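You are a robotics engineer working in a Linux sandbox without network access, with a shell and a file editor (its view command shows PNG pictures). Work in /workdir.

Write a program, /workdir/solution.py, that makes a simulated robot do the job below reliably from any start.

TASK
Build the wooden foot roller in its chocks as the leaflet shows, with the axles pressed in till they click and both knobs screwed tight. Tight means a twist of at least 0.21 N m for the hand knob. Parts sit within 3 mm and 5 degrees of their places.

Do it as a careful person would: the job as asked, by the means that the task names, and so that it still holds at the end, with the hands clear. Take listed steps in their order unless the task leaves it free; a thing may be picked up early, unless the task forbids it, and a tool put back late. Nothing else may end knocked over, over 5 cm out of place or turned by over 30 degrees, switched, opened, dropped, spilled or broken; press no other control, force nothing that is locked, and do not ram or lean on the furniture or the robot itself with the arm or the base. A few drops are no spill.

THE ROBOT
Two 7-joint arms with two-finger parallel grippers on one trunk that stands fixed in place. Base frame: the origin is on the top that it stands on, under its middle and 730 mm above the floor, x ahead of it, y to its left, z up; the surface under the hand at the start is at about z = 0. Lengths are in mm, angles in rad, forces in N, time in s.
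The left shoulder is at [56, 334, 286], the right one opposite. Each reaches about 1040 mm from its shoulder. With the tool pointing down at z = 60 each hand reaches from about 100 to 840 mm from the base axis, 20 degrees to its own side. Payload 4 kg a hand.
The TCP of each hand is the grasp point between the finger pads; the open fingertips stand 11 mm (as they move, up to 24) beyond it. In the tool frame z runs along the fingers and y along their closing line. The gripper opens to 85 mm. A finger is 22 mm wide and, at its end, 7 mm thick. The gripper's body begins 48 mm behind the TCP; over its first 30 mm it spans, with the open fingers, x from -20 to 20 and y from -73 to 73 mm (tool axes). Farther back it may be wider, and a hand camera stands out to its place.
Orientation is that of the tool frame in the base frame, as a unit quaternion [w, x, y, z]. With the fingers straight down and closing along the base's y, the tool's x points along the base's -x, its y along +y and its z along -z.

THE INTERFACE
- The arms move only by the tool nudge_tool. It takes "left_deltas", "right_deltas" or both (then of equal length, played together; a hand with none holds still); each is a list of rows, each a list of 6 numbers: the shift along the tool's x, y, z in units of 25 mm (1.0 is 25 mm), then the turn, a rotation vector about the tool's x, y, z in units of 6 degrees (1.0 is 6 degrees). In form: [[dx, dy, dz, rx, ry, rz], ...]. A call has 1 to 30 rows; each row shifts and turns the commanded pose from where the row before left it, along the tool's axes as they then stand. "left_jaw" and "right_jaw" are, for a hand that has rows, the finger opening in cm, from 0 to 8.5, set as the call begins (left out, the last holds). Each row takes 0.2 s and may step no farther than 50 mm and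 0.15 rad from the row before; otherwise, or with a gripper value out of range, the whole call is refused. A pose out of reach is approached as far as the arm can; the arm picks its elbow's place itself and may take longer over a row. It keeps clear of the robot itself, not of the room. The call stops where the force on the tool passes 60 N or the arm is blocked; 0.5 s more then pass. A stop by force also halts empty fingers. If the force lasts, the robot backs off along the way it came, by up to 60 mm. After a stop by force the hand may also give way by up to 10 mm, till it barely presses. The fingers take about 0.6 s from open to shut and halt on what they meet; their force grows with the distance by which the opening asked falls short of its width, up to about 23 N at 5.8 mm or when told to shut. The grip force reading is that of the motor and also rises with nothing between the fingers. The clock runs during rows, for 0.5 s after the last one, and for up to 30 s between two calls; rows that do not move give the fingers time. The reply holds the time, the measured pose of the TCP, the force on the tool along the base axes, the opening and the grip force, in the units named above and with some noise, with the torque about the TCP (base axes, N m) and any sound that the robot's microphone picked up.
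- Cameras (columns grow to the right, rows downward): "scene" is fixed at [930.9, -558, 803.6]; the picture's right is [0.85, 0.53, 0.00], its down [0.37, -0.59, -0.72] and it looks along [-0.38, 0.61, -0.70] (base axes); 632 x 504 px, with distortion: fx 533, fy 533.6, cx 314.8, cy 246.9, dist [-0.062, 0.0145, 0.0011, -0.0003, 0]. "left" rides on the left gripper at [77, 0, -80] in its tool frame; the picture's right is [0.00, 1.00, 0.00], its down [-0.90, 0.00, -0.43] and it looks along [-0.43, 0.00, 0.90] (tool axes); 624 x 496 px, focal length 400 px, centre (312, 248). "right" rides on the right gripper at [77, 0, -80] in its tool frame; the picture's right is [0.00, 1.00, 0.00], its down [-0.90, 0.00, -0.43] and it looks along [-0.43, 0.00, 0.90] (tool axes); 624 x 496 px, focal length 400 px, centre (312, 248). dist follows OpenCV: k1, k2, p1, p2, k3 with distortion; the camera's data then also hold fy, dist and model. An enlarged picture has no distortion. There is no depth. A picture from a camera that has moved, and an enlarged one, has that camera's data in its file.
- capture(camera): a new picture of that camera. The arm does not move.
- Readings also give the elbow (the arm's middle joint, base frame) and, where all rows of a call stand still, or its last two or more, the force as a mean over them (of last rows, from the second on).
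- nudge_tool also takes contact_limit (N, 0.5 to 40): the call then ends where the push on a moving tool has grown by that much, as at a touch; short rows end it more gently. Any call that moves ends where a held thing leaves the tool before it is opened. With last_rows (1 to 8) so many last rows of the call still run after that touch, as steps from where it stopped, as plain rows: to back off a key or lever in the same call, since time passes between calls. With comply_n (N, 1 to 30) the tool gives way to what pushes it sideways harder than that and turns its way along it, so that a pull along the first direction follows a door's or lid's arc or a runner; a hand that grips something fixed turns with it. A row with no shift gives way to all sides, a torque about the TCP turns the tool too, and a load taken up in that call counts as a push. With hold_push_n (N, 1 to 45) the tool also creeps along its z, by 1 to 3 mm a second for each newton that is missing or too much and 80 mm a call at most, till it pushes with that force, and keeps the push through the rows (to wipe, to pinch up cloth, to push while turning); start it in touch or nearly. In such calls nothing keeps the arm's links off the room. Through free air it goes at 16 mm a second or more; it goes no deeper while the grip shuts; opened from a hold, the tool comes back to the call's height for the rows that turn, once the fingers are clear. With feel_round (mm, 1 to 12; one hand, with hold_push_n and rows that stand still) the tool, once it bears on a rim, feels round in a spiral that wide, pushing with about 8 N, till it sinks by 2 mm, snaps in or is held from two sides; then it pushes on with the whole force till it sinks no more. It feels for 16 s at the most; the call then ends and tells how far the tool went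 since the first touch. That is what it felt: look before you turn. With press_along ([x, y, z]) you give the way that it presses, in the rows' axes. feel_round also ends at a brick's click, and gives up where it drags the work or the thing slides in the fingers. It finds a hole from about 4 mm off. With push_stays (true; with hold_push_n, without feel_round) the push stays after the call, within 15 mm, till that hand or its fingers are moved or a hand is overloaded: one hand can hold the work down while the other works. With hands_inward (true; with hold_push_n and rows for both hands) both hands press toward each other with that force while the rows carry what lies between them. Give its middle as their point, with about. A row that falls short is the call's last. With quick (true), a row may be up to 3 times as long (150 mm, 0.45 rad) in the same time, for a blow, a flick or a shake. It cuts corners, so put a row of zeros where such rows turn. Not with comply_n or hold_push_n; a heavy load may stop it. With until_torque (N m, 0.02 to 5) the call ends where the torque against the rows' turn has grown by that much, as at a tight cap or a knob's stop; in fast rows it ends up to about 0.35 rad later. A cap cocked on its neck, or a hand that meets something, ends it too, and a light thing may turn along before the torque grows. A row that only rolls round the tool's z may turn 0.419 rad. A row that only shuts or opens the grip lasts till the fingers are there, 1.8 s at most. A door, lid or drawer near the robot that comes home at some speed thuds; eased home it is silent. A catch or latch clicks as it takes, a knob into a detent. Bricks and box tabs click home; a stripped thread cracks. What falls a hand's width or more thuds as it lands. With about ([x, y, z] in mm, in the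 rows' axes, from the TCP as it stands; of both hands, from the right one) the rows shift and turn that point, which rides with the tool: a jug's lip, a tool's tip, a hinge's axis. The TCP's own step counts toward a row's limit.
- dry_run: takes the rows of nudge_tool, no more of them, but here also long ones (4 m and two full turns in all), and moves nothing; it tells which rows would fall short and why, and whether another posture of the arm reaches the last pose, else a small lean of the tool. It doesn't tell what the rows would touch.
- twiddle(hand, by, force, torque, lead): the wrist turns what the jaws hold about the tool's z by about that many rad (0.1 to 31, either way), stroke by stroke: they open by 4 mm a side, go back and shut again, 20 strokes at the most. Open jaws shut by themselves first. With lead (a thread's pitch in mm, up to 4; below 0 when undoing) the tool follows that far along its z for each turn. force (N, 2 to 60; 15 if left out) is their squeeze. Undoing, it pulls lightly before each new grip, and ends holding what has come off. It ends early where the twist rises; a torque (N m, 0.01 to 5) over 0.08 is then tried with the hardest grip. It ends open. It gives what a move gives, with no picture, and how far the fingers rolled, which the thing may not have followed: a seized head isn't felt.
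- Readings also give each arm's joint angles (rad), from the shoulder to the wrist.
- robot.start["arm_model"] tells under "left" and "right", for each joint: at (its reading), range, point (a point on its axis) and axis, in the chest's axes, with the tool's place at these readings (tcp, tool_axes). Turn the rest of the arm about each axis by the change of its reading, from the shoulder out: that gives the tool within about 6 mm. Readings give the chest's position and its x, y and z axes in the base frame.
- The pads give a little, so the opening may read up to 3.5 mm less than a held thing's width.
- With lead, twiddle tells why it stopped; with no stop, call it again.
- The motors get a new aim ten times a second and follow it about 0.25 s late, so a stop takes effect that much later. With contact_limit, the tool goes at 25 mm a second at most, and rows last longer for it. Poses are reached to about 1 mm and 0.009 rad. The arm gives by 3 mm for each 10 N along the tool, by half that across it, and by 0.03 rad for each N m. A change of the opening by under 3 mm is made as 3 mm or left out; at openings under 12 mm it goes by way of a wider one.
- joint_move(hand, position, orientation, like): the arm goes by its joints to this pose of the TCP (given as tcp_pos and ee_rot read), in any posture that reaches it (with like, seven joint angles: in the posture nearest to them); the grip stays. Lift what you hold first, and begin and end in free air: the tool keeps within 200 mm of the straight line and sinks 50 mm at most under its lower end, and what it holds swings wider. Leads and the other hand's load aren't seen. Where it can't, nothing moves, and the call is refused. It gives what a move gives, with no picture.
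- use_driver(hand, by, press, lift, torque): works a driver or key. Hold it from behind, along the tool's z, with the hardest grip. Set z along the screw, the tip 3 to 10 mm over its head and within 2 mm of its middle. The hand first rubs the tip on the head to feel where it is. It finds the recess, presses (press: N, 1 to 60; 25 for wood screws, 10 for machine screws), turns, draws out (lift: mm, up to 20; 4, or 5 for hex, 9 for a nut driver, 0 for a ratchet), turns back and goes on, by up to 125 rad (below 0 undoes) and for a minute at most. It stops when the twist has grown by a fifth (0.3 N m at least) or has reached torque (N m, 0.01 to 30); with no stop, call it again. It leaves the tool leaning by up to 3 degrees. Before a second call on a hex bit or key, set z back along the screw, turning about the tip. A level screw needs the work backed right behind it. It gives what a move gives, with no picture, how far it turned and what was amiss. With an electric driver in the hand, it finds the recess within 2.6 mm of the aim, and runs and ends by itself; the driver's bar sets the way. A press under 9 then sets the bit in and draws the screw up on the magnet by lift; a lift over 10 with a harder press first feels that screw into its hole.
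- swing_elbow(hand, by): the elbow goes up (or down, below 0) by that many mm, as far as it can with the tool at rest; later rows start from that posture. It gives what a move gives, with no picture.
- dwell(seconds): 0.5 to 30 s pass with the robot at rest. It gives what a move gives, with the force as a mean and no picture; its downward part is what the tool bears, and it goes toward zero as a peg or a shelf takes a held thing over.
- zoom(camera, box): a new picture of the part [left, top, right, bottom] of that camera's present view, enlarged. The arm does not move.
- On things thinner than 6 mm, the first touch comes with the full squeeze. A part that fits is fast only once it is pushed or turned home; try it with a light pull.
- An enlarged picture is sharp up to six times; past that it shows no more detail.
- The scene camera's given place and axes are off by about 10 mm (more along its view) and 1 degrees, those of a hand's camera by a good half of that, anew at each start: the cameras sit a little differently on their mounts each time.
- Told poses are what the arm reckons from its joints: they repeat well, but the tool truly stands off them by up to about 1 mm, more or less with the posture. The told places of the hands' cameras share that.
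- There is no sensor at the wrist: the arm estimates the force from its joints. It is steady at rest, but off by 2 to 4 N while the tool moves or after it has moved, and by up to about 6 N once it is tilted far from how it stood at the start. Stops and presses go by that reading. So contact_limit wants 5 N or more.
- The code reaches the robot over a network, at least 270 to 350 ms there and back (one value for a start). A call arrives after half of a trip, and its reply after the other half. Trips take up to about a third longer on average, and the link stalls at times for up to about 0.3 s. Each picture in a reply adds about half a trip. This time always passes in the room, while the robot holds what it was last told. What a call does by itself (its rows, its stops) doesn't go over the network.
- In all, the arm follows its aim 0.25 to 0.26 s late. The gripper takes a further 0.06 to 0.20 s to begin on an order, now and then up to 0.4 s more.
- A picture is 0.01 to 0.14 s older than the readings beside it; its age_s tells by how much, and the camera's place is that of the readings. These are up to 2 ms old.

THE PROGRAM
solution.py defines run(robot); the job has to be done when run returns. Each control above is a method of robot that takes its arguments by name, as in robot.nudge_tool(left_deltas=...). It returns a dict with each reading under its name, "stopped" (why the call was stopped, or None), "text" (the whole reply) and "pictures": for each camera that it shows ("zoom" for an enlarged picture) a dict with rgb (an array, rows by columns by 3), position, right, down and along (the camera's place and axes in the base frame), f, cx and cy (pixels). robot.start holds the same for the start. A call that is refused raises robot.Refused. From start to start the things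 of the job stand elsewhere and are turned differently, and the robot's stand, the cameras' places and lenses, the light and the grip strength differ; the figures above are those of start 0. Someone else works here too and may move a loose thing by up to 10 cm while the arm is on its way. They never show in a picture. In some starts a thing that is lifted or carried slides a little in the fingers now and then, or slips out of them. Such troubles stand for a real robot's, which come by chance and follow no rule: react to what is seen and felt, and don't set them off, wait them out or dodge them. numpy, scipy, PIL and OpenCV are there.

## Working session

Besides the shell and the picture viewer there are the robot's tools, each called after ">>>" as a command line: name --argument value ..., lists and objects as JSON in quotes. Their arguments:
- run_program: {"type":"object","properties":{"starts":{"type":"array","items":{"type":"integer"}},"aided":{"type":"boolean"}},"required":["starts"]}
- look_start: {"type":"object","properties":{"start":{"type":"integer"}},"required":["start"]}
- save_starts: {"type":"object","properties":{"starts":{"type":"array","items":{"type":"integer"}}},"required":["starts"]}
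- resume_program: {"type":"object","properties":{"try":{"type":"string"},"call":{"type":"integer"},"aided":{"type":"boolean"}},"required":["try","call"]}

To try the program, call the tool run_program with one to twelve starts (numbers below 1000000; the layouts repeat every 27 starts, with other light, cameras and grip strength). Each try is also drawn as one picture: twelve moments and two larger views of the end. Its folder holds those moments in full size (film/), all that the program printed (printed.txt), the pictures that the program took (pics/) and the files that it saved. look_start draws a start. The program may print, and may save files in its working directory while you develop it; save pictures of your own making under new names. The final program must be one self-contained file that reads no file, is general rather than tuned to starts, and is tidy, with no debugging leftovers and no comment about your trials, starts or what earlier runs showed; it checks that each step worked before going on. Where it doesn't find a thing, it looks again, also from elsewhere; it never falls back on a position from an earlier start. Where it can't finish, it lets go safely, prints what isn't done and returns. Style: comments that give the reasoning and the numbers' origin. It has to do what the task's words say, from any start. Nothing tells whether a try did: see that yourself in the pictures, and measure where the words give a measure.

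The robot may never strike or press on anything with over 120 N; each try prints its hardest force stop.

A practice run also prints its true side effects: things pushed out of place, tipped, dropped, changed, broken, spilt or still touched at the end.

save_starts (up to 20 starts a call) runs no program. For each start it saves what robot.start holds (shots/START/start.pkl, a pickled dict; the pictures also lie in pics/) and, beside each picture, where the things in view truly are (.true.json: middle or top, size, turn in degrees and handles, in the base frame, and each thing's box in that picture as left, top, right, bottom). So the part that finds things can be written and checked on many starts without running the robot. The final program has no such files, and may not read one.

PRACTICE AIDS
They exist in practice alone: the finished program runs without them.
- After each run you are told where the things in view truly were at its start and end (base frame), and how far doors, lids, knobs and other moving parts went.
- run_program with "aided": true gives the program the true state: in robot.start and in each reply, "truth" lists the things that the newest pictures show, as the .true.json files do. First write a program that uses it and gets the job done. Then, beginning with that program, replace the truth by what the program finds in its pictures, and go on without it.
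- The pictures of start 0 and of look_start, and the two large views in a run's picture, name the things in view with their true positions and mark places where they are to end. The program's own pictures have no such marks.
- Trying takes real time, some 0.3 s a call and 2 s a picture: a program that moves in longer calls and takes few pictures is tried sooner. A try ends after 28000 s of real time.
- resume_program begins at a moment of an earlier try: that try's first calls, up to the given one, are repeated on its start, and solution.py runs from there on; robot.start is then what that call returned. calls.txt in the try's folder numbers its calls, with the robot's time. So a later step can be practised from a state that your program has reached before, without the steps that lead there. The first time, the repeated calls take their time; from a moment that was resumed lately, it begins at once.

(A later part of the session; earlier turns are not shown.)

```bash
cd /workdir; cat src/30_arm.py src/40_room.py
```

```text
# ---------------------------------------------------------------------------
# The arms
# ---------------------------------------------------------------------------

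class Trouble(Exception):
    """The job can't go on; the message says why."""


class Setback(Exception):
    """A step went wrong in a way that a look round and a new try may mend."""


def tool_axes(yaw, tilt=0.0):
    """The tool's axes as columns. At yaw 0 the fingers close along y and the camera is on the robot's side.

    A tilt turns the tool about the fingers' closing line, the camera's side upward.
    """
    return Rotation.from_euler("ZY", [yaw, 180 + tilt], degrees=True).as_matrix()


class Load:
    """What a hand holds, with its middle and its axis in the tool frame, and the tilt at which it is to be set down."""

    def __init__(self, kind, middle, axis, tilt=0):
        self.kind, self.axis, self.tilt = kind, axis, tilt
        self.middle = np.multiply(middle, [1, 0, 1])   # the fingers centre it between them
        self.slide = 2 * SLIDE if kind == "axle" else SLIDE   # an axle is held twice as deep as the rest

    def resting(self, spot, yaw):
        """Its middle, its axis and the TCP when it rests on this spot."""
        radius, length = SIZES.get(self.kind, (0, RAIL_THICKNESS))
        rot = tool_axes(yaw, self.tilt)
        axis = rot @ self.axis
        middle = spot + UP * (abs(axis[2]) * length / 2 + level(axis) * radius)
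        return middle, axis, middle - rot @ self.middle

    @property
    def hang(self):
        """How far it reaches under the TCP."""
        return self.resting(np.zeros(3), 0)[2][2]


class Arm:
    """One arm with its hand and camera. It keeps track of the commanded pose, as rows are steps from it."""

    REACH = 728.0   # from shoulder to wrist, just short of the 735 mm of the straight arm

    def __init__(self, robot, hand):
        self.robot, self.hand = robot, hand
        self.side = 1 if hand == "left" else -1
        self.reply = robot.start
        self.fix = np.zeros(6)       # the camera's mounting error
        self.offset = np.zeros(3)    # from the TCP's reading to the TCP that goes with the camera's told place
        self.rail = None             # the base rail as this arm measures it
        self.load = None
        self.clicks = 0              # how many it has heard
        self.shoulder = np.array(robot.start["chest position"]) + robot.start["arm_model"][hand]["point"][1]
        self.adopt()

    def read(self, name):
        return np.array(self.reply[f"{self.hand}_{name}"], float)

    @property
    def pos(self):
        return self.read("tcp_pos") + self.offset

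    @property
    def rot(self):
        return Rotation.from_quat(np.roll(self.read("ee_rot"), -1)).as_matrix()

    @property
    def gap(self):
        return float(self.read("finger_gap"))

    def said(self, words):
        return words in self.reply["text"]

    def call(self, control, **arguments):
        self.reply = getattr(self.robot, control)(**arguments)
        self.clicks += self.said("snap") or self.said("click")
        if self.said("left the tool"):
            self.load = None
            self.adopt()
            raise Setback(f"a part slipped out of the {self.hand} hand")

    def adopt(self, near_yaw=None):
        """Takes the measured pose for the commanded one, as after a stop or a control that moves by itself."""
        self.aim, self.aim_rot = self.pos, self.rot
        if near_yaw is None:   # the last joint is in the middle of its range at a yaw of about 150 to the arm's side
            near_yaw = self.side * (150 - np.degrees(self.read("joint angles")[6]))
        self.yaw = near_yaw + wrap(bearing(self.aim_rot[:, 1]) - 90 - near_yaw)
        self.tilt = float(np.degrees(np.arctan2(self.aim_rot[2, 0], -self.aim_rot[2, 2])))

    def wrist(self, pos, yaw, tilt):
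        """The wrist's place for this pose, from the shoulder."""
        return pos - WRIST * tool_axes(yaw, tilt)[:, 2] - self.shoulder

    def reaches(self, pos, yaw=0.0, tilt=0.0):
        return 300 < np.linalg.norm(self.wrist(pos, yaw, tilt)) < self.REACH - 3

    def within_reach(self, pos, yaw, tilt):
        """The place itself or, if it is too far, the nearest one at its height. High waypoints are drawn in so."""
        wrist = self.wrist(pos, yaw, tilt)
        beyond = level(wrist) - np.sqrt(self.REACH ** 2 - wrist[2] ** 2)
        return pos - max(beyond, 0.0) * at_height(wrist, 0) / level(wrist)

    def rows(self, poses):
        """The rows that lead from the commanded pose through these (place, yaw, tilt)."""
        rows, pos, rot = [], self.aim, self.aim_rot
        for place, yaw, tilt in poses:
            after = tool_axes(yaw, tilt)
            turn = Rotation.from_matrix(rot.T @ after).as_rotvec(degrees=True)
            rows.append(np.r_[rot.T @ (place - pos) / 25, turn / 6].tolist())
            pos, rot = place, after
        return rows

    def line(self, pos, yaw, tilt, step, turn):
        """Poses on the way from the commanded one to this one, at most `step` mm and `turn` degrees apart."""
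        start, end = np.r_[self.aim, self.yaw, self.tilt], np.r_[pos, yaw, tilt]
        count = np.ceil(max(1, np.linalg.norm(pos - self.aim) / step, np.linalg.norm((end - start)[3:]) / turn))
        return [(self.within_reach(p[:3], p[3], p[4]), p[3], p[4]) for p in np.linspace(start, end, int(count) + 1)[1:]]

    def can_take(self, pos, yaw, tilt):
        """Whether the joints allow this pose, coming down to it from above."""
        over = at_height(pos, 230)
        poses = self.line(over, yaw, 0, 150, 40) + [(self.within_reach(over, yaw, tilt), yaw, tilt), (pos, yaw, tilt)]
        return "every row is in reach" in self.robot.dry_run(**{f"{self.hand}_deltas": self.rows(poses)})["text"]

    def move(self, pos=None, yaw=None, tilt=None, jaw=None, step=40.0, rest=0, loaded=False, **options):
        """Goes in a straight line, `step` mm a row, and rests for some rows. False if a contact limit ended it.

        A loaded arm gives way, so that its reading says nothing of the commanded pose.
        """
        pos = self.aim if pos is None else np.array(pos, float)
        yaw = self.yaw if yaw is None else yaw
        tilt = self.tilt if tilt is None else tilt
        length = np.linalg.norm(pos - self.aim)
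        poses = self.line(pos, yaw, tilt, step, 7.5)   # a row may turn by 8.6 degrees
        rows = self.rows(poses) + [[0.0] * 6] * rest
        if jaw is not None:
            options[f"{self.hand}_jaw"] = jaw / 10
        for first in range(0, len(rows), 30):
            self.call("nudge_tool", **{f"{self.hand}_deltas": rows[first:first + 30]}, **options)
            if self.reply["stopped"]:
                self.adopt((self.yaw + yaw) / 2)
                if self.said("as much as was asked"):
                    return False
                raise Setback(f"the {self.hand} arm was stopped")
        self.aim, self.aim_rot, self.yaw, self.tilt = poses[-1][0], tool_axes(yaw, tilt), yaw, tilt
        if not loaded:
            self.learn(0.3 if length < 30 else 0.1)
        return True

    def learn(self, share):
        """Puts a share of the miss down to the commanded pose; the rest is chance (0.35 mm, 2 after a long move)."""
        miss, twist = self.pos - self.aim, Rotation.from_matrix(self.rot @ self.aim_rot.T).as_rotvec()
        if np.linalg.norm(miss) > 12 or np.linalg.norm(twist) > 0.1:
            self.adopt(self.yaw)
            raise Setback(f"the {self.hand} arm fell short of a pose")
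        self.aim = self.aim + share * miss
        self.aim_rot = Rotation.from_rotvec(share * twist).as_matrix() @ self.aim_rot

    def rise(self, z, **options):
        self.move(at_height(self.aim, z), **options)

    def travel_height(self, tilt=0.0):
        """The height at which the fingers, their load and, in a hand tilted its way, the camera pass well over the rods."""
        camera = -(tool_axes(0, tilt) @ [95, 0, -78])[2]
        return ROD_TOP + 25 + max(28, camera, self.load.hang + self.load.slide - 17 if self.load else 0)

    def travel(self, pos, yaw, tilt=0.0, jaw=None):
        """Goes up, across and down to a pose."""
        safe = self.travel_height(min(tilt, self.tilt))
        if self.aim[2] < safe - 3:
            self.rise(safe)
        over = at_height(pos, max(safe, pos[2]))
        if abs(yaw - self.yaw) > 20:   # a leaning hand that swings round would bend the wrist beyond its range
            if abs(self.tilt) > 16:
                self.move(tilt=0)
            if abs(tilt) > 16:
                self.move(over, yaw, 0, jaw)
        self.move(over, yaw, tilt, jaw, rest=int(safe <= pos[2]))
        if safe > pos[2]:
            self.move(pos, rest=1)

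    def go_home(self):
        """Goes by its joints to a pose beside the table's middle, in a posture with the elbow up and the wrist free."""
        self.rise(max(self.aim[2], 400), loaded=True)
        turn = np.roll(Rotation.from_matrix(tool_axes(self.side * 90)).as_quat(), 1)
        self.call("joint_move", hand=self.hand, position=[380.0, self.side * 540.0, 400.0], orientation=turn.tolist(),
                  like=[-0.9, 0.3, -0.4, 1.5, 0.1, 1.4, 1.9])
        self.adopt(self.side * 90)

    def park(self):
        """Makes way for the other arm."""
        place = np.array([380.0, self.side * 540.0, 340.0])
        if level(self.aim - place) > 10:
            self.travel(place, self.side * 90)

    def touches(self, pos, limit=7.0, speed=25):
        """Goes to a place at so many mm a second; True if it met something on the way. The force reading wanders by 4 N."""
        return not self.move(pos, step=0.2 * speed, contact_limit=limit)

    def set_jaw(self, gap):
        self.move(jaw=gap, rest=3, loaded=True)

    def descend(self, pos):
        """Comes straight down to a grip, feeling its way. A first stop may be the force reading's wander."""
        self.move(at_height(pos, self.aim[2]))
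        if self.touches(pos) and self.touches(pos) and self.pos[2] > pos[2] + 3:
            raise Setback("the hand met something on its way down to a part")

    def close_on(self, width):
        """Shuts the fingers and checks that something this wide is between them."""
        self.set_jaw(0)
        if not width - 5 < self.gap < width + 3:   # the pads give by up to 3.5 mm
            found = self.gap
            self.set_jaw(min(max(width, found) + 16, 85))
            raise Setback(f"the fingers shut to {found:.0f} mm where {width:.0f} were expected")

    def release(self, jaw):
        self.set_jaw(jaw)
        self.load = None

    def look(self):
        return View(self.robot.capture(camera=self.hand)["pictures"][self.hand], self.pos, self.gap, self.fix)

    def calibrate(self):
        """Finds the base rail and, from its holes as seen from all round, the camera's mounting error."""
        for place in ([440, 0, 330], [440, -90, 360], [440, 90, 360], [400, 0, 400]):
            self.travel(np.array(place, float), self.side * 20, jaw=85)
            views = [self.look()]
            rail = find_base_rail(views[0])
            if rail is not None:
                break
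        else:
            raise Trouble("the base rail is not to be seen")
        for along, ahead, z, yaw in ((0, -20, 215, 25), (-20, 0, 230, 70), (40, 0, 240, 110), (0, 10, 215, 160),
                                     (40, 70, 270, 180)):
            self.travel(rail.point(self.side * along, ahead, z), self.side * yaw)
            views.append(self.look())
        for _ in range(2):   # the second round measures the holes with the corrected camera
            self.fix, rail, count, error = adjust_camera(views, rail, self.fix)
        if count < 4 or error > 0.6:
            raise Trouble("too few of the base rail's holes show to set the camera by them")
        # The camera's told place is off the TCP's reading by its mount, which turns with the tool, and by a level offset.
        terms = np.concatenate([np.c_[np.eye(3, 2), view.tool_rot] for view in views])
        spans = np.concatenate([view.told_pos - view.tool_pos for view in views])
        self.rail, self.offset = rail, at_height(np.linalg.lstsq(terms, spans, rcond=None)[0], 0)
        self.aim = self.aim + self.offset


# ---------------------------------------------------------------------------
# Room for the hand
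# ---------------------------------------------------------------------------

@functools.lru_cache(maxsize=None)
def hand_balls(gap):
    """The hand's outside as balls (x, y, z, radius) in its tool frame, too close for an axle to pass between."""
    def slab(*spans):
        return list(itertools.product(*(np.linspace(a, b, int(np.ceil((b - a) / 7)) + 1) for a, b in spans)))

    points = slab((-20, 20), (-38, 38), (-PALM, -PALM))
    points += slab((-53, 65), (-16, 16), (-78, -78)) + list(40 * unit(np.arange(0, 360, 10)) - [0, 0, 80])   # the body
    points += slab((65, 95), (-45, 45), (-78, -78)) + slab((95, 95), (-45, 45), (-110, -85))                 # the camera
    for corners in finger_hulls(gap):
        edges = corners.reshape(-1, 2, 3)
        for a, b in zip(edges, np.roll(edges, 1, 0)):
            for ends in np.linspace(a, b, int(np.linalg.norm(a[0] - b[0]) / 6) + 2):
                points += list(np.linspace(*ends, 5))
    wrist = [(0, 0, z, 46) for z in range(-125, -340, -20)]
    return np.r_[np.c_[points, np.zeros(len(points))], wrist]


def crowding(base, blocks, pos, yaw, tilt, jaw):
    """A cost for how near the hand comes to things in this pose, and so on its way down to it; infinite if too near.

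    Behind the mat lie things that aren't surveyed (the leaflet stands there), so the hand had better stay over it.
    """
    balls = hand_balls(jaw)
    points, radii = pos + balls[:, :3] @ tool_axes(yaw, tilt).T, balls[:, 3]
    near = [block for block in blocks if block.beside(pos) < 125 + 4 * abs(tilt)]
    room = min([(points[:, 2] - radii)[balls[:, 2] < -45].min() - MAT_TOP]
               + [(block.distance(points) - radii).min() for block in near])
    behind = (radii - base.local(points)[1]).max() - MAT_SIZE[1] / 2
    return np.inf if room < 3 or behind > 90 else 3 * max(15 - room, 0) + 0.3 * max(behind, 0)


def hidden(blocks, point, pos, yaw, tilt):
    """Whether something stands between a point and the camera of a hand in this pose."""
    line = np.linspace(point, pos + tool_axes(yaw, tilt) @ CAMERA_POS, 20)
    return any(block.distance(line).min() < 6 for block in blocks if block.top > point[2] and block.beside(point) < 100)


class Grip:
    """A way for an arm to take a part: the tool's yaw and tilt, and how far along its axis from its middle.

    `turn` is how far the tool then tilts on before it sets the part down; `flaw` adds to the grip's cost.
    """

    def __init__(self, arm, part, yaw, tilt, along, turn=0, flaw=0.0):
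        self.arm, self.part, self.yaw, self.tilt, self.along, self.turn = arm, part, float(yaw), tilt, along, turn
        self.by_ends = part.lying and abs(part.axis @ unit(yaw)) < 0.5
        self.width = part.length if self.by_ends else 2 * part.radius
        # A lying part is measured less well than a bore, but an axle may lie where there is little room.
        self.jaw = self.width + (16 if not part.lying else 12 if part.kind == "axle" else 22)
        self.sink = 2.5 if part.lying and part.kind == "axle" else 0.0   # so thin a thing needs the fingertips right down
        self.cost = self.flaw = flaw

    def place(self, ground):
        """The TCP's place, raised as far as the fingertips need to stay 3 mm off the ground; None if the pads then miss."""
        part, rot = self.part, tool_axes(self.yaw, self.tilt)
        handle = part.middle + self.along * part.axis
        if part.lying:
            handle[2] = ground.underside(part, self.along) + part.radius
        pos = handle - GRIP_DEPTH * rot[:, 2]
        sweep = np.linspace(-1, 1, 9) * (self.jaw / 2 + 7)
        tips = pos + np.array([(x, y, fingertip(self.width)) for x in (-11, 11) for y in sweep]) @ rot.T
        lift = max(0.0, (ground.height(tips, 2) - tips[:, 2]).max() + 3.2)
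        # The pads must come about to the equator of a lying round side, and 10 mm down an upright one or an end face.
        limit = handle[2] + (part.radius - 10 if self.by_ends else part.radius / 3 - 3.5) if part.lying else part.top[2] - 10
        return pos + lift * UP if tips[:, 2].min() + lift - self.sink <= limit else None


def yaws_at(arm, angle, period):
    """The yaws in the range of this arm's last joint that differ from an angle by whole periods."""
    return [yaw for yaw in angle + period * np.arange(-8, 9) if -15 < arm.side * yaw < 280]


def upright_grips(arm, part, tilts):
    """Grips on an upright part: with the whole length of the pads, so that it may slide a little, or with half of it.

    An axle is taken deeper still, just under the palm, which then presses it home.
    """
    depths = {"axle": [PALM + GRIP_DEPTH - 3], "knob": [13]}.get(part.kind, [28, 14])
    return [Grip(arm, part, yaw, tilt, part.length / 2 - depth, flaw=depths[0] - depth)
            for depth in depths for yaw in arm.side * np.arange(30, 271, 10) for tilt in tilts]


def turning_grips(arm, part):
    """Leaning grips that turn a part by 90 degrees; the camera or the wrist must clear the mat before and after.

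    A lying part is stood up so, and a knob that is upside down is laid on its side.
    """
    grips = []
    for tilt in (45, 55, -30):
        if not part.lying:
            yaws = arm.side * np.arange(30, 271, 20)
        else:   # the end that the hand leans to comes up
            yaws = yaws_at(arm, bearing(part.axis) + 180 * (tilt < 0), 360 if part.kind in ONE_WAY_UP else 180)
        # A knob is too short to be held by its middle: the corner of a leaning fingertip is 13.5 mm lower.
        along = 4.5 * (1 if part.lying else -1) if part.kind == "knob" else 0.0
        grips += [Grip(arm, part, yaw, tilt, along, -90 * np.sign(tilt)) for yaw in yaws]
    return grips


def pinches(arm, part, tilts):
    """Grips from above on a lying part: across it anywhere along its length, or by its end faces."""
    holds = [(0, along) for along in range(-50, 51, 10) if abs(along) <= part.length / 2 - 10] + [(90, 0)] * (part.length < 60)
    return [Grip(arm, part, yaw, tilt, along) for angle, along in holds for tilt in tilts
            for yaw in yaws_at(arm, bearing(part.axis) + angle, 180)]
```

```bash
cd /workdir; sed -n 1,300p src/50_job.py
```

```text
# ---------------------------------------------------------------------------
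# The job
# ---------------------------------------------------------------------------

class Job:
    """What is known of the kit, and the steps that build it."""

    def __init__(self, robot):
        self.robot = robot
        self.arms = [Arm(robot, "left"), Arm(robot, "right")]
        self.arm = self.arms[0]      # the one at work; the other is parked
        self.open = [slot for slots in STEPS.values() for slot in slots]
        self.parts = []              # the loose round parts, with the axles in the stand
        self.stand = self.top = None
        self.emptied = set()         # the stand's holes that were seen empty
        self.failed = []             # (a part's middle, the yaw) of the grips that came to nothing

    @property
    def base(self):
        return self.arm.rail

    def run(self):
        for arm in self.arms:
            arm.go_home()
        for arm in self.arms:
            self.use(arm).calibrate()
        surveyed, detours = False, 0
        while self.open:
            slots = next(left for left in ([s for s in step if s in self.open] for step in STEPS.values()) if left)
            before = len(self.open)
            try:
                if not surveyed:
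                    self.survey(detours)
                    surveyed = True
                self.advance(slots)
            except Setback as setback:
                print(f"Setback: {setback}.")
                surveyed = False
                self.let_go()
            # Mending one drop may take six rounds that fit nothing: to make room, to shove, to shift and to turn a part.
            detours = detours + 1 if len(self.open) == before else 0
            if detours >= 15:
                raise Trouble("fifteen tries in a row have fitted nothing")

    def use(self, arm):
        if arm is not self.arm:
            self.arm.park()
            self.arm = arm
        return arm

    def other(self, arm):
        return self.arms[arm is self.arms[0]]

    def let_go(self):
        """Frees both hands, setting down what they hold, and brings the arms back to their known posture."""
        for arm in sorted(self.arms, key=lambda arm: arm.load is not None):
            self.arm = arm
            for careful in (True, True, False):
                try:
                    if arm.load is not None and careful:
                        self.put_down([arm])
                    elif arm.load is not None:   # with no better place, it is lowered where it is
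                        arm.touches(at_height(arm.aim, MAT_TOP))
                    if arm.gap < 60:
                        arm.release(round(arm.gap) + 10)
                    arm.go_home()
                    break
                except Setback as setback:
                    print(f"Setback: {setback}.")

    # ----- What stands where -----

    def ground(self):
        bars = [(Rail(self.base.point(*place, CHOCKS_TOP), self.base.angle), size) for place, size in CHOCKS]
        bars += [(self.base, RAIL_SIZE), (self.stand, STAND_SIZE), (self.top, RAIL_SIZE)]
        return Ground(self.base, [Block(place, size) for place, size in bars if place is not None])

    def round_things(self, but=None):
        """The rods, and the round parts both fitted and loose, as blocks."""
        fitted = [slot for slots in STEPS.values() for slot in slots if slot not in self.open and slot.kind != "rail"]
        parts = self.parts + [Part(s.kind, self.base.point(s.place, 0, s.bottom + SIZES[s.kind][1] / 2)) for s in fitted]
        rods = [Block(Rail(self.base.point(place, 0, ROD_TOP), 0), radius=4) for place in (-ROD_PLACE, ROD_PLACE)]
        return rods + [Block.of(part) for part in parts if part is not but]

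    def blocks(self, but=None):
        """All that is known to stand on the mat."""
        return [bar for bar in self.ground().bars if bar.place is not but] + self.round_things(but)

    def missing(self):
        """How many parts of each kind are still needed and haven't been found."""
        found = [part.kind for part in self.parts] + ["rail"] * (self.top is not None)
        return collections.Counter(slot.kind for slot in self.open) - collections.Counter(found)

    def survey(self, detours):
        """Looks along the mat with both hands and, if parts are missing then, along both its edges too.

        After each setback it looks from other places than before.
        """
        views, shift = [], (0, -40, 25, -20)[detours % 4]
        for rows in ((0,), (-150, 170)):
            for arm in (self.arm, self.other(self.arm)):
                self.use(arm)
                for row, ahead in enumerate(rows):
                    # A view shows 290 mm of the mat's length, so that each part shows in two at least.
                    for along in (440, 330, 220, 110, 0)[::-1 if row else 1]:
                        arm.travel(arm.rail.point(arm.side * (along + shift), ahead + shift, 310), arm.side * 90, jaw=85)
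                        views.append(arm.look())
            self.take_stock(views)
            if not self.missing():
                return
        for kind, count in self.missing().items():
            if kind in SIZES:
                self.parts += lying_parts(views, self.ground(), kind, self.round_things(), count, [place for place, _ in self.failed])

    def take_stock(self, views):
        if STEPS["top rail"][0] in self.open:
            self.top = find_bar(views, self.base, RAIL_SIZE, RAIL_TOP, [])
        loose_top = [(self.top, RAIL_SIZE)] if self.top else []
        self.stand = find_bar(views, self.base, STAND_SIZE, STAND_TOP, loose_top) or self.stand
        self.parts = upright_parts(views, self.ground())
        if self.stand is not None and self.missing()["axle"]:
            for view in views:
                self.emptied.update(empty_holes(view, self.stand, STAND_PLACES))
            self.parts += [Part("axle", self.stand.point(place, 0, AXLE_TOP - SIZES["axle"][1] / 2))
                           for place in STAND_PLACES if place not in self.emptied]

    # ----- Choosing a grip -----

    def yaw_at_rail(self, arm, rail):
        """The fingers close across the rail, where no neighbour stands."""
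        return rail.angle - 90 + arm.side * 90

    def fitters(self, slot):
        """The arms that reach over this slot with the part in the hand."""
        z = {"axle": 125, "spacer": 270}.get(slot.kind, 205)
        return [arm for arm in self.arms if arm.reaches(arm.rail.point(slot.place, 0, z))]

    def ranked(self, grips):
        """Those of some grips on one part that are in reach and leave the hand room, best first."""
        good, ground, blocks = [], self.ground(), grips and self.blocks(but=grips[0].part)
        for grip in grips:
            arm, pos = grip.arm, grip.place(ground)
            if pos is not None and arm.reaches(pos + 50 * UP, grip.yaw, grip.tilt):
                grip.cost = crowding(self.base, blocks, pos, grip.yaw, grip.tilt, grip.jaw) + 20 * (arm is not self.arm)
                grip.cost += grip.flaw + 0.03 * abs(grip.yaw - arm.side * 90) + 0.1 * (abs(grip.tilt) + abs(grip.tilt + grip.turn))
                if np.isfinite(grip.cost):
                    grip.cost += 15 * hidden(blocks, grip.part.top, pos, grip.yaw, grip.tilt)
                    grip.cost += 25 * sum(level(middle - grip.part.middle) < 12 and abs(wrap(yaw - grip.yaw)) < 35
                                          for middle, yaw in self.failed)
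                    good.append(grip)
        return sorted(good, key=lambda grip: grip.cost)

    def choose(self, slots):
        """The best (grip, slot) by which one arm takes an upright part straight to its place, or None."""
        options = []
        for part, arm in itertools.product(self.parts, self.arms):
            places = [slot for slot in slots if slot.kind == part.kind and arm in self.fitters(slot)]
            if places and part.upright:
                along = self.base.local(part.middle)[0]
                for grip, slot in itertools.product(self.ranked(upright_grips(arm, part, [0]))[:1], places):
                    # Each side has the parts for its own half; those near the middle, in reach of both arms, go last.
                    cost = grip.cost + 100 * (along * slot.place < 0) - 0.03 * arm.side * (along + slot.place)
                    options.append((cost, grip, slot))
        return min(options, key=lambda option: option[0])[1:] if options else None

    def righting_grips(self, part):
        """The grips that bring a part a step nearer to standing where it can be taken, best first."""
        if part.upright:
            return self.ranked([grip for arm in self.arms for grip in upright_grips(arm, part, [0, 15, -15, 27, -27, 38])])
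        if part.lying and not self.ground().is_flat_under(part):   # how steeply it leans isn't known
            return []
        if part.kind == "axle":   # near its flat end, so that the other hand has room on its top
            return self.ranked([grip for arm in self.arms for grip in pinches(arm, part, [0]) if grip.along <= -40])
        return self.ranked([grip for arm in self.arms for grip in turning_grips(arm, part)])

    def shifting_grips(self, part):
        """The grips by which a lying part can be lifted as it is, to be laid flat elsewhere, best first."""
        tilts = (0, 20, -20) if part.kind == "axle" else (0, 15, -15, 27, -27, 38)
        return self.ranked([grip for arm in self.arms for grip in pinches(arm, part, tilts)]) if part.lying else []

    # ----- Taking and setting down -----

    def sight(self, part):
        """Measures a part anew from where the hand is, as somebody may have moved it."""
        view = self.arm.look()
        if part.kind == "knob":
            seen = sight_knob(view, self.ground(), part)
        elif part.lying:
            seen = sight_lying(view, self.ground(), part, self.round_things(but=part))[1]
        elif part.kind == "axle":
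            place = self.stand_place(part)
            self.emptied.update(empty_holes(view, self.stand, [place]))
            stand = None if place in self.emptied else refine_bar([view], self.stand, STAND_SIZE)
            seen = stand and Part("axle", stand.point(place, 0, part.middle[2]))
        else:
            seen = sight_upright(view, part)
        if seen is None:
            raise Setback(f"the {part.kind} part is not where it was seen")
        part.middle, part.axis = seen.middle, seen.axis

    def stand_place(self, axle):
        return min(STAND_PLACES, key=lambda place: level(self.stand.point(place) - axle.middle))

    def take(self, grip):
        """Takes a part and lifts it. False if a close look shows that it rests otherwise than the grip was made for."""
        arm, part, ground, planned = self.use(grip.arm), grip.part, self.ground(), grip.part.axis
        by_outline = part.lying or part.kind == "knob"
        self.failed.append((part.middle, grip.yaw))
        if by_outline:   # which is plainest from straight above; a tilt brings that well into the picture
            arm.travel(part.middle + 275 * UP - tool_axes(grip.yaw, 15) @ CAMERA_POS, grip.yaw, 15, 85)
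        else:
            arm.travel(grip.place(ground) + UP * (110 if part.kind == "axle" else 90), grip.yaw, grip.tilt, grip.jaw)
        self.sight(part)
        if part.lying:
            grip.yaw += wrap(bearing(part.axis) - bearing(planned))
        if part.axis @ planned < 0.9 or not self.ranked([grip]):
            return False
        if by_outline:
            arm.travel(grip.place(ground) + 140 * UP, grip.yaw, grip.tilt, grip.jaw)
        arm.descend(grip.place(ground) - grip.sink * UP)
        arm.close_on(grip.width)
        self.failed.pop()
        self.parts.remove(part)
        taken_at, rot = arm.pos, tool_axes(grip.yaw, grip.tilt)
        axis = part.axis if part.kind in ONE_WAY_UP or not grip.turn else unit(grip.yaw) * np.sign(grip.tilt)
        arm.load = Load(part.kind, (part.middle - taken_at) @ rot, axis @ rot, grip.tilt + grip.turn)
        arm.rise(arm.aim[2] + 25, step=8)
        arm.rise(arm.travel_height(), rest=1)
        if part.kind == "axle" and part.upright:   # the hole that it leaves tells best where it stood
            self.emptied.add(self.stand_place(part))
            for hole in holes_near(arm.look(), self.stand, [self.stand_place(part)], STAND_HOLE_RADIUS).values():
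                arm.load.middle[0] = at_height(hole - taken_at, 0) @ rot[:, 0]
        return True

    def free_spots(self, takers):
        """Places on the mat with room round them that the working arm and one of these reach, best first."""
        spots = mat_grid(self.base, MAT_TOP, 25.0).reshape(-1, 3)
        spots = spots[self.base.covers(spots, MAT_SIZE, -45)]
        room = np.min([block.beside(spots) for block in self.blocks()], 0)
        cost = 0.1 * np.linalg.norm(spots - self.arm.aim, axis=1) - np.minimum(room, 90)
        return [spots[i] for i in np.argsort(cost)
                if room[i] > 35 and all(any(arm.reaches(at_height(spots[i], 200)) for arm in arms) for arms in (takers, [self.arm]))]

    def resting_places(self, takers):
        """The ways to set the working hand's load down, as (the part as it then rests, TCP, yaw), best first."""
        arm, load, blocks, ground, ways = self.arm, self.arm.load, self.blocks(), self.ground(), []
        for rank, spot in enumerate(self.free_spots(takers)[:60:3]):
            for yaw in arm.side * np.arange(30.0, 271, 20):
                middle, axis, pos = load.resting(spot, yaw)
                part = Part(load.kind, middle, axis)
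                cost = crowding(self.base, blocks, pos, yaw, load.tilt, arm.gap + 16) + rank + 0.03 * abs(yaw - arm.yaw)
                if not part.upright:   # laid along the mat, it suits the leaning hands best
                    room = min(block.beside(part.spine()).min() for block in blocks) - part.radius
                    cost += 30 * abs(axis[0]) if room > 15 and ground.height(part.spine()).min() > 0 else np.inf
                if np.isfinite(cost) and arm.reaches(pos + 150 * UP, yaw, load.tilt):
                    ways.append((cost, part, pos, yaw))
        return [way[1:] for way in sorted(ways, key=lambda way: way[0])]

    def put_down(self, takers):
        """Sets the working hand's load down on a free spot where one of these arms can take it again."""
        arm, load, part = self.arm, self.arm.load, None
        if load.kind == "rail":   # back where it came from
            yaw = self.yaw_at_rail(arm, self.top)
            pos = load.resting(at_height(self.top.middle, MAT_TOP), yaw)[2]
        else:
            if load.kind == "axle" and abs(load.axis[2]) > 0.5:   # it can't stand on the mat, so it is laid over
                load.tilt = 45
            for part, pos, yaw in self.resting_places(takers)[:60]:
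                if arm.can_take(pos, yaw, load.tilt) and (not part.lying or self.righting_grips(part)):
                    break
            else:
                raise Setback(f"there is no free spot for the {load.kind} part")
        arm.travel(pos + 30 * UP, yaw, load.tilt)
        arm.touches(pos - 10 * UP)
        arm.release(round(arm.gap) + 16)
        self.parts += [part] if part else []
        arm.rise(arm.aim[2] + 50, step=15)

    def hand_over(self):
        """Passes an axle that was pinched as it lay to the other hand, which takes it by its top as from the stand.

        Both hands lean outward by 45 degrees and so stand at right angles; the taker's camera is underneath.
        """
        giver, taker, load = self.arm, self.other(self.arm), self.arm.load
        half, depth = SIZES["axle"][1] / 2, PALM - 3
        giver.travel(giver.rail.point(giver.side * 30, -60, 330), *((giver.side * 90, 45) if load.axis[0] > 0 else (giver.side * 270, -45)))
        top = giver.pos + giver.rot @ (load.middle + half * load.axis)
        top = taker.rail.point(*giver.rail.local(top), top[2])   # each arm has its own measure of the rail
        way = tool_axes(taker.side * 270, -45)[:, 2]
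        taker.travel(top - 50 * way, taker.side * 270, -45, 24)
        taker.touches(top + depth * way)
        taker.close_on(2 * SIZES["axle"][0])
        taker.load, giver.load = Load("axle", [0, 0, half - depth], -UP), None
        giver.set_jaw(30)
        giver.move(giver.aim - 80 * giver.aim_rot[:, 2], loaded=True)
        self.use(taker)

    def lanes(self, part):
```

```bash
cd /workdir; sed -n 300,570p src/50_job.py
```

```text
    def lanes(self, part):
        """The pushes, as (length, direction), after which a hemmed-in part could be taken, shortest first.

        A long part slides along itself; a short one is pushed along the base rail, which is what hems it in.
        """
        ground, lanes = self.ground(), []
        line = part.axis if part.lying and part.length > 60 else unit(self.base.angle)
        walls = [block for block in self.blocks(but=part) if block.top > ground.height(part.middle)]
        stood = part.middle
        for way in (line, -line):
            for length in range(30, 241, 30):
                part.middle = stood + length * way
                if not self.base.covers(part.middle, MAT_SIZE) or min(wall.beside(part.middle + part.extent(way) * way) for wall in walls) < 1:
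                    break
                if self.shifting_grips(part) or self.righting_grips(part):
                    lanes.append((length + 15, way))
                    break
        part.middle = stood
        return sorted(lanes, key=lambda lane: lane[0])

    def shove(self, part):
        """Pushes a part clear with the shut fingers, if there is room for that; a new look round must follow."""
        blocks, floor = self.blocks(but=part), self.ground().height(part.middle)
        for (length, way), aside, tilt, arm in itertools.product(self.lanes(part), (0, 10, -10), (0, -12, -24), self.arms):
            for yaw in yaws_at(arm, bearing(way) + 90, 180):
                rot = tool_axes(yaw, tilt)
                tip = part.middle - part.extent(way) * way - 18 * way + aside * np.cross(UP, way)
                start = at_height(tip, floor + 3.5 + 11 * abs(rot[2, 0])) - fingertip(0) * rot[:, 2]
                lane = [start + distance * way for distance in np.linspace(0, length + 10, 8)]
                if all(arm.reaches(p + 50 * UP, yaw, tilt) and np.isfinite(crowding(self.base, blocks, p, yaw, tilt, 0)) for p in lane):
                    self.use(arm).travel(start + 140 * UP, yaw, tilt, 0)
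                    arm.descend(start - 2.5 * UP)
                    arm.touches(lane[-1] - 2.5 * UP, 15)
                    raise Setback(f"the {part.kind} part had to be pushed clear")

    def fetch(self, parts):
        """Does one step towards standing one of these parts where it can be taken well. False if there is no room."""
        for ways in (self.righting_grips, self.shifting_grips):
            grips = [grip for part in parts for grip in ways(part)[:20]]
            for grip in sorted(grips, key=lambda grip: grip.cost + 0.2 * level(grip.part.middle - grip.arm.shoulder)):
                if self.use(grip.arm).can_take(grip.place(self.ground()), grip.yaw, grip.tilt):
                    slot = next(slot for slot in self.open if slot.kind == grip.part.kind)
                    if not self.take(grip):
                        return True
                    if slot.kind == "axle" and grip.part.lying and ways == self.righting_grips:
                        self.hand_over()
                        self.fit(slot)
                    else:
                        self.put_down(self.fitters(slot))
                    return True
        for part in parts:
            if part.lying or part.kind != "axle":
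                self.shove(part)
        return False

    def grip_top_rail(self):
        """Closes a hand on the top rail as near its middle as there is room, and tells how far from there that is."""
        if self.top is None:
            raise Setback("the top rail is missing")
        arm = self.use(min(self.arms, key=lambda arm: level(self.top.middle - arm.shoulder) - 60 * (arm is self.arm)))
        arm.travel(self.top.point(-arm.side * 30, 0, 260), self.yaw_at_rail(arm, self.top), jaw=85)
        top = find_top_rail(arm.look())
        if top is None:
            raise Setback("the top rail is not where it was seen")
        self.top, yaw, jaw = top, self.yaw_at_rail(arm, top), RAIL_SIZE[1] + 10
        blocks = self.blocks(but=top)
        # The fingertips end 4 mm over the mat. Beside the rollers there may be room for the hand at the rail's ends only.
        ways = [(crowding(self.base, blocks, top.point(along, 0, RAIL_TOP + 9), yaw, 0, jaw) + 0.6 * abs(along), along)
                for along in range(-130, 131, 10)]
        cost, along = min(ways)
        if not np.isfinite(cost):
            raise Setback("there is no room to take the top rail")
        arm.travel(top.point(along, 0, 170), yaw, jaw=jaw)
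        arm.descend(top.point(along, 0, RAIL_TOP + 9))
        holes = holes_near(arm.look(), top, TOP_PLACES, TOP_HOLE_RADIUS)
        if len(holes) < 2 or level(Rail.through(list(holes), list(holes.values())).point(along) - top.point(along)) > 4:
            raise Setback("the top rail is not where it was seen")
        self.top = Rail.through(list(holes), list(holes.values()))
        arm.close_on(RAIL_SIZE[1])
        return along

    def draw_top_rail(self):
        """Draws the gripped top rail 25 mm farther from the base rail, and lets go of it."""
        away = 25 * np.sign(self.base.local(self.top.middle)[1]) * unit(self.base.angle - 90)
        self.arm.move(self.arm.aim + away, step=5, loaded=True)
        self.top = Rail(self.top.middle + away, self.top.angle)
        self.arm.set_jaw(RAIL_SIZE[1] + 10)

    def make_room(self, part, others):
        """Moves the top rail if it lies beside a hemmed-in part and has room on the mat, else the part's nearest neighbour."""
        if (STEPS["top rail"][0] in self.open and self.top and self.top.covers(part.middle, RAIL_SIZE, 45)
                and self.base.covers(self.top.middle, MAT_SIZE, -40)):
            self.grip_top_rail()
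            self.draw_top_rail()
            raise Setback(f"the top rail had to be drawn clear of the {part.kind} part")
        others = sorted(others, key=lambda other: level(other.middle - part.middle))
        if not self.fetch([other for other in others[:1] if level(other.middle - part.middle) < 150]):
            raise Setback(f"there is no room to take the {part.kind} part")

    # ----- Fitting -----

    def lower(self, place, rim, bottom):
        """Brings the load over a place on the base rail, past the height `rim`, till it is felt to rest at `bottom`."""
        arm, load, width = self.arm, self.arm.load, self.arm.gap
        yaw = self.yaw_at_rail(arm, arm.rail)
        target = load.resting(arm.rail.point(place, 0, bottom), yaw)[2]
        # A lower roller has to slide down the last 30 mm by itself, as the axle's top would meet the palm.
        short = max(0.0, rim + 4 - PALM - target[2])
        try:
            arm.travel(target + UP * (rim - bottom + load.slide + 8), yaw)
            return self.tap_home(target, rim - bottom, short if short > 8 else -12)
        except Setback:
            if arm.load is not None or level(arm.pos - target) > 6:
                raise
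        # It slipped out right over its place and may have fallen home, so the fingers feel for it there.
        arm.set_jaw(round(width) + 16)
        arm.descend(target + (short - 2) * UP)
        arm.close_on(width)
        arm.load = load

    def tap_home(self, target, depth, end):
        """Taps till the load goes in by its depth, going no lower than `end` over the TCP's target.

        Sliding it about would tilt it in the fingers. The touches on the rim tell how far it has slid down in them.
        """
        arm, load, clicks, margin = self.arm, self.arm.load, self.arm.clicks, min(SLIDE, depth / 2)
        rim, last, again = depth, None, None
        for along, across in TAPS[:1] + TAPS:
            spot = target + along * unit(arm.yaw) + across * unit(arm.yaw + 90) if again is None else again
            arm.move(at_height(spot, arm.aim[2]))
            touched = arm.touches(spot + end * UP, speed=25 if depth > 40 else 10)
            for _ in range(3):   # it may bind on the way, and goes on from where the stop has eased the hand to
                if touched and SLIDE < arm.pos[2] - target[2] < depth - 5:
                    touched = arm.touches(at_height(arm.aim, target[2] + end), 12)
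            if not touched and end < 0:
                raise Setback(f"there is nothing for the {load.kind} part to rest on")
            height = arm.pos[2] - target[2]
            if not touched or arm.clicks > clicks or height < rim - depth + margin:
                return
            if load.kind == "axle" and last is None:   # the touch gave its tip's height, so one picture gives its place
                arm.rise(arm.travel_height(), rest=1)
                tip = held_tip(arm.look(), target[2] + height - RAIL_TOP)
                target = target + (0 if tip is None else tip - load.middle[0]) * unit(arm.yaw)
            again = last if height > rim + depth - margin else None   # then the last tap was in after all
            rim, last = height if height > rim - 2.5 else rim, spot
            arm.rise(target[2] + rim + min(depth, 11) + 3)
        raise Setback(f"the {load.kind} part won't go on")

    def is_down(self, along, z):
        """Presses with the shut fingers on what has been fitted, harder if need be; True if its top is at this height."""
        arm = self.arm
        seat = arm.rail.point(along, 0, z + fingertip(0))
        arm.travel(seat + 25 * UP, arm.yaw, jaw=0)
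        for _ in range(2):
            if not arm.touches(seat - 14 * UP, 12):
                raise Setback("a part that was just fitted is not there")
            if arm.pos[2] < seat[2] + 2.5:
                return True
        return False

    def advance(self, slots):
        """Fits a part in one of these slots, or does what has to come first."""
        needed = [part for part in self.parts if any(slot.kind == part.kind for slot in self.open)]
        # What has fallen on the rail or against the chocks would be hemmed in by the next parts.
        if self.fetch([part for part in needed if self.base.covers(part.middle, CHOCKS_SIZE, 18)]):
            return
        if slots[0].kind == "rail":
            return self.fit_top_rail(slots[0])
        choice, parts = self.choose(slots), [part for part in needed if any(slot.kind == part.kind for slot in slots)]
        if choice is not None:
            if self.take(choice[0]):
                self.fit(choice[1])
        elif not parts:
            self.emptied.clear()   # a dropped axle may have fallen back into the stand
            raise Setback("parts are missing: " + ", ".join(f"{count} {kind}" for kind, count in self.missing().items()))
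        elif not self.fetch(parts):
            self.make_room(parts[0], [part for part in needed if part not in parts])

    def fit(self, slot):
        if slot.kind == "axle":
            self.press_axle(slot)
        elif slot.kind == "knob":
            self.lower(slot.place, ROD_TOP, ROD_TOP - KNOB_CUP)
            self.screw_knob(slot)
        else:
            self.lower(slot.place, ROD_TOP if slot.kind == "spacer" else AXLE_TOP, slot.bottom)
        self.arm.release(2 * SIZES[slot.kind][0] + 16)
        if slot.kind == "knob" and not self.is_down(slot.place, slot.bottom + SIZES["knob"][1]):
            raise Trouble("a knob has jammed on its thread")
        self.open.remove(slot)

    def press_axle(self, slot):
        """Presses in steps of some 7 N, with the palm once the pads slip, till it clicks.

        It clicks only if it stands straight. It can lean only along the pads, so the hand tries other places that way.
        """
        arm, before = self.arm, self.arm.clicks
        self.lower(slot.place, RAIL_TOP, slot.bottom + 1)
        over = arm.aim
        for aside in (0, 2.5, -2.5, 5, -5):
            arm.move(at_height(over + aside * unit(arm.yaw), arm.aim[2]), loaded=True)
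            while arm.clicks == before and arm.read("ft_force")[2] < 44:
                arm.rise(arm.aim[2] - 4, loaded=True)
                if arm.pos[2] < AXLE_TOP - PALM - 4:
                    raise Setback("an axle has toppled in the fingers")
            arm.rise(arm.pos[2] + 1, loaded=True)
            if arm.clicks > before:
                return
        raise Setback("an axle won't click")

    def screw_knob(self, slot):
        """Runs the knob down its thread, about six turns, and then measures how tight it is."""
        arm = self.arm
        over, yaw = arm.rail.point(slot.place), arm.yaw
        arm.load = None   # the rod holds it from here on
        for _ in range(6):
            arm.call("twiddle", hand=arm.hand, by=25, lead=THREAD_PITCH, torque=0.35, force=15)
            tight = arm.said("rose to the torque")
            arm.adopt()
            arm.move(at_height(over, max(arm.aim[2], slot.bottom + SIZES["knob"][1] + 2)), yaw, 0, jaw=48, rest=1)
            if tight and self.twist() > 0.28:
                return
        raise Trouble("a knob won't come tight")

    def twist(self):
        """The twist (N m) that the knob bears: it is turned on with the hardest grip, up to 0.4 or till the pads slip.

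        Single readings wander by 0.15 N m, so three are averaged, and the aim lies well over the 0.21 asked for.
        """
        arm, yaw = self.arm, self.arm.yaw
        arm.set_jaw(0)
        slack = []
        for _ in range(3):
            arm.move(rest=3, loaded=True)
            slack.append(arm.read("moment")[2])
        twists = []
        while len(twists) < 3 or (len(twists) < 15 and np.mean(twists[-3:]) < 0.4):
            arm.move(yaw=arm.yaw - 1.5, rest=3, loaded=True)
            twists.append(arm.read("moment")[2] - np.mean(slack))
        arm.set_jaw(48)
        arm.move(yaw=yaw)
        return float(np.mean(twists[-3:]))

    def fit_top_rail(self, slot):
        if abs(self.grip_top_rail()) > 20:   # too far from its middle to lift it: it is drawn clear and taken anew
            return self.draw_top_rail()
        arm = self.arm
        arm.load = Load("rail", (self.top.middle - UP * RAIL_THICKNESS / 2 - arm.pos) @ tool_axes(arm.yaw), -UP)
        arm.rise(arm.aim[2] + 25, step=8)
        self.lower(slot.place, ROD_TOP, slot.bottom)
        arm.release(RAIL_SIZE[1] + 20)
        # It is pressed down between the axles: at its middle and, if it hangs on a rod, at both ends too.
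        if not any(self.is_down(along, slot.bottom + RAIL_THICKNESS) and abs(along) < PITCH for along in (20, 100, -100, -20)):
            raise Trouble("the top rail won't go down")
        self.top = Rail(self.base.point(0, 0, slot.bottom + RAIL_THICKNESS), self.base.angle)
        self.open.remove(slot)


def run(robot):
    job = Job(robot)
    try:
        job.run()
    except (Trouble, Setback, robot.Refused) as trouble:
        undone = [name for name, slots in STEPS.items() if any(slot in job.open for slot in slots)]
        print(f"Not finished, as {trouble}. Not done: {', '.join(undone)}.")
        job.let_go()
    else:
        job.arm.park()
        print("The foot roller is built.")
```

```bash
cd /workdir; cat runs/029_start88/printed.txt | cut -c1-200 | head -40; ls runs/029_start88 | head -10; ls runs/029_start88 | wc -l; bash dev/ev.sh 029_start88 2>/dev/null | head -5; cat dev/ev.sh; cat dev/log.py | head -90
```

```text
Setback: injected axle.
Setback: a part slipped out of the right hand.
Setback: the fingers shut to 0 mm where 8 were expected.
Setback: the ribbed part is not where it was seen.
Setback: injected roller.
Setback: the ribbed part is not where it was seen.
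Setback: the ribbed part is not where it was seen.
Setback: the ribbed part is not where it was seen.
Setback: the ribbed part is not where it was seen.
Setback: the ribbed part is not where it was seen.
Setback: the ribbed part is not where it was seen.
Setback: the ribbed part is not where it was seen.
Setback: there is no room to take the ribbed part.
Setback: the ribbed part is not where it was seen.
Setback: the ribbed part is not where it was seen.
Setback: the ribbed part is not where it was seen.
Setback: there is no room to take the ribbed part.
Setback: the ribbed part is not where it was seen.
Setback: there is no room to take the ribbed part.
Setback: the ribbed part is not where it was seen.
Not finished, as fifteen tries in a row have fitted nothing. Not done: upper rollers, spacers, top rail, knobs.
calls.txt
film
film.png
log.txt
pics
printed.txt
solution.py
v001.pkl
v001.png
v002.pkl
1313
92:survey 19 ribbed[372.1, -96.8, 28.0][1.0, 0.0, 0.0] missing {}
97:sight axle[436.8, -464.3, 76.0]
104:take True right yaw -90 tilt 0 turn 0 along -1.0 ends False cost 25 load [ 0.7 -0.  14.6]
110:taps axle 0 [0.  0.3]
113:181.9 r rise<press_axle<fit   -> [531.4, -154.5, 90.4] y-90.0  gap 8.1 ['heard: snap']
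# ev.sh RUN [from] [to] : the events of a run, compact
grep -n -E '^(##|PRINT|STATE)|heard|out of reach|feel_round<' runs/$1/log.txt | python3 -c "
import sys,re
L=[l.rstrip() for l in sys.stdin]; out=[]
for l in L:
    n=int(l.split(':')[0])
    if not int('${2:-0}')<=n<=int('${3:-99999}'): continue
    if '## survey' in l:
        P=re.findall(r\"'(\w+\[[^']*)'\",l); l=f'{n}:survey {len(P)} '+' '.join(p for p in P if '][' in p or abs(float(p.split(',')[2].strip(' ]'))-{'axl':76,'spa':59,'kno':24}.get(p[:3],35))>1)+' '+l[l.index('missing'):]
    if '## choose' in l: continue
    if l.endswith('turn 0 along -1.0 ends False cost 0') : continue
    l=re.sub(r'\{.*?\} ->|F\[.*?\]|## |the commanded.*','',l) if 'survey' not in l else l
    print(l[:${4:-170}])
"


# ---- development only: logging wrapper ----
import pickle
from PIL import Image
_LOG=open('log.txt','w')
def log(*a): _LOG.write(" ".join(map(str,a))+"\n"); _LOG.flush()
_call=Arm.call
def _c(self,control,**k):
    _call(self,control,**k); L=self.reply; h=self.hand
    import inspect
    fr=[f.function for f in inspect.stack(0)[1:7] if f.function not in('move','call','run','_c','<module>','_run_code','_run_module_as_main')][:3]
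    extra=[l.replace('the force on the tool changed by as much as was asked','TOUCH').split('; the commanded pose')[0][:300] for l in L['text'].split('\n') if l and not l.startswith(('left_','right_','chest','time')) and 'allow' not in l]
    o={a:b for a,b in k.items() if not a.endswith('deltas') and a not in('hand','like','orientation','position')}
    log(f"{L['time']:.1f} {h[0]} {'<'.join(fr)} {control if control!='nudge_tool' else ''} {o or ''} -> {self.pos.round(1).tolist()} y{wrap(bearing(self.rot[:,1])-90):.1f} F{L[h+'_ft_force']} gap {L[h+'_finger_gap']} {extra or ''}")
Arm.call=_c
_N=[0]
class _Rob:
    def __init__(s,r): s._r=r; s.start=r.start if 'arm_model' in r.start and 'left' in (r.start.get('pictures') or {}) else {**r.start,**{k:v for k,v in pickle.load(open('/workdir/shots/0/start.pkl','rb')).items() if k in('arm_model','pictures')}}; s.Refused=r.Refused; s.truth=r.start.get('truth'); s.pic=None
    def __getattr__(s,n):
        f=getattr(s._r,n)
        def g(**k):
            r=f(**k)
            if r.get('truth') is not None: s.truth=r['truth']
            if r.get('pictures'): s.pic=list(r['pictures'].values())[0]
            return r
        return g
_look=Arm.look
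def _l(self,*a,**k):
    v=_look(self,*a,**k); p=self.robot.pic; _N[0]+=1; name=f'v{_N[0]:03d}'
    import inspect
    tag=inspect.stack(0)[1].function
    Image.fromarray(p['rgb']).save(name+'.png')
    d={k:x for k,x in p.items() if k!='rgb'}
    d.update(state={k:x for k,x in self.reply.items() if k not in('pictures','text','arm_model')},truth=self.robot.truth,hand=self.hand,fix=self.fix.copy(),tag=tag,
             rail=None if self.rail is None else (self.rail.middle,self.rail.angle))
    pickle.dump(d,open(name+'.pkl','wb')); log('   PIC',name,tag); v.name=name; v.truth=self.robot.truth
    return v
Arm.look=_l
def scene(robot,P,name,w=60):
    sc=robot.start['pictures'].get('scene') or robot.capture(camera='scene')['pictures']['scene']
    q=np.array(P)-sc['position']; d=q@sc['along']
    u,v=q@sc['right']/d*sc['f']+sc['cx'],q@sc['down']/d*sc['f']+sc['cy']
    r=robot.zoom(camera='scene',box=[int(b) for b in(max(u-w,0),max(v-w*.8,0),min(u+w,630),min(v+w*.8,500))])
    Image.fromarray(r['pictures']['zoom']['rgb']).save(name+'.png'); return r.get('truth')
```

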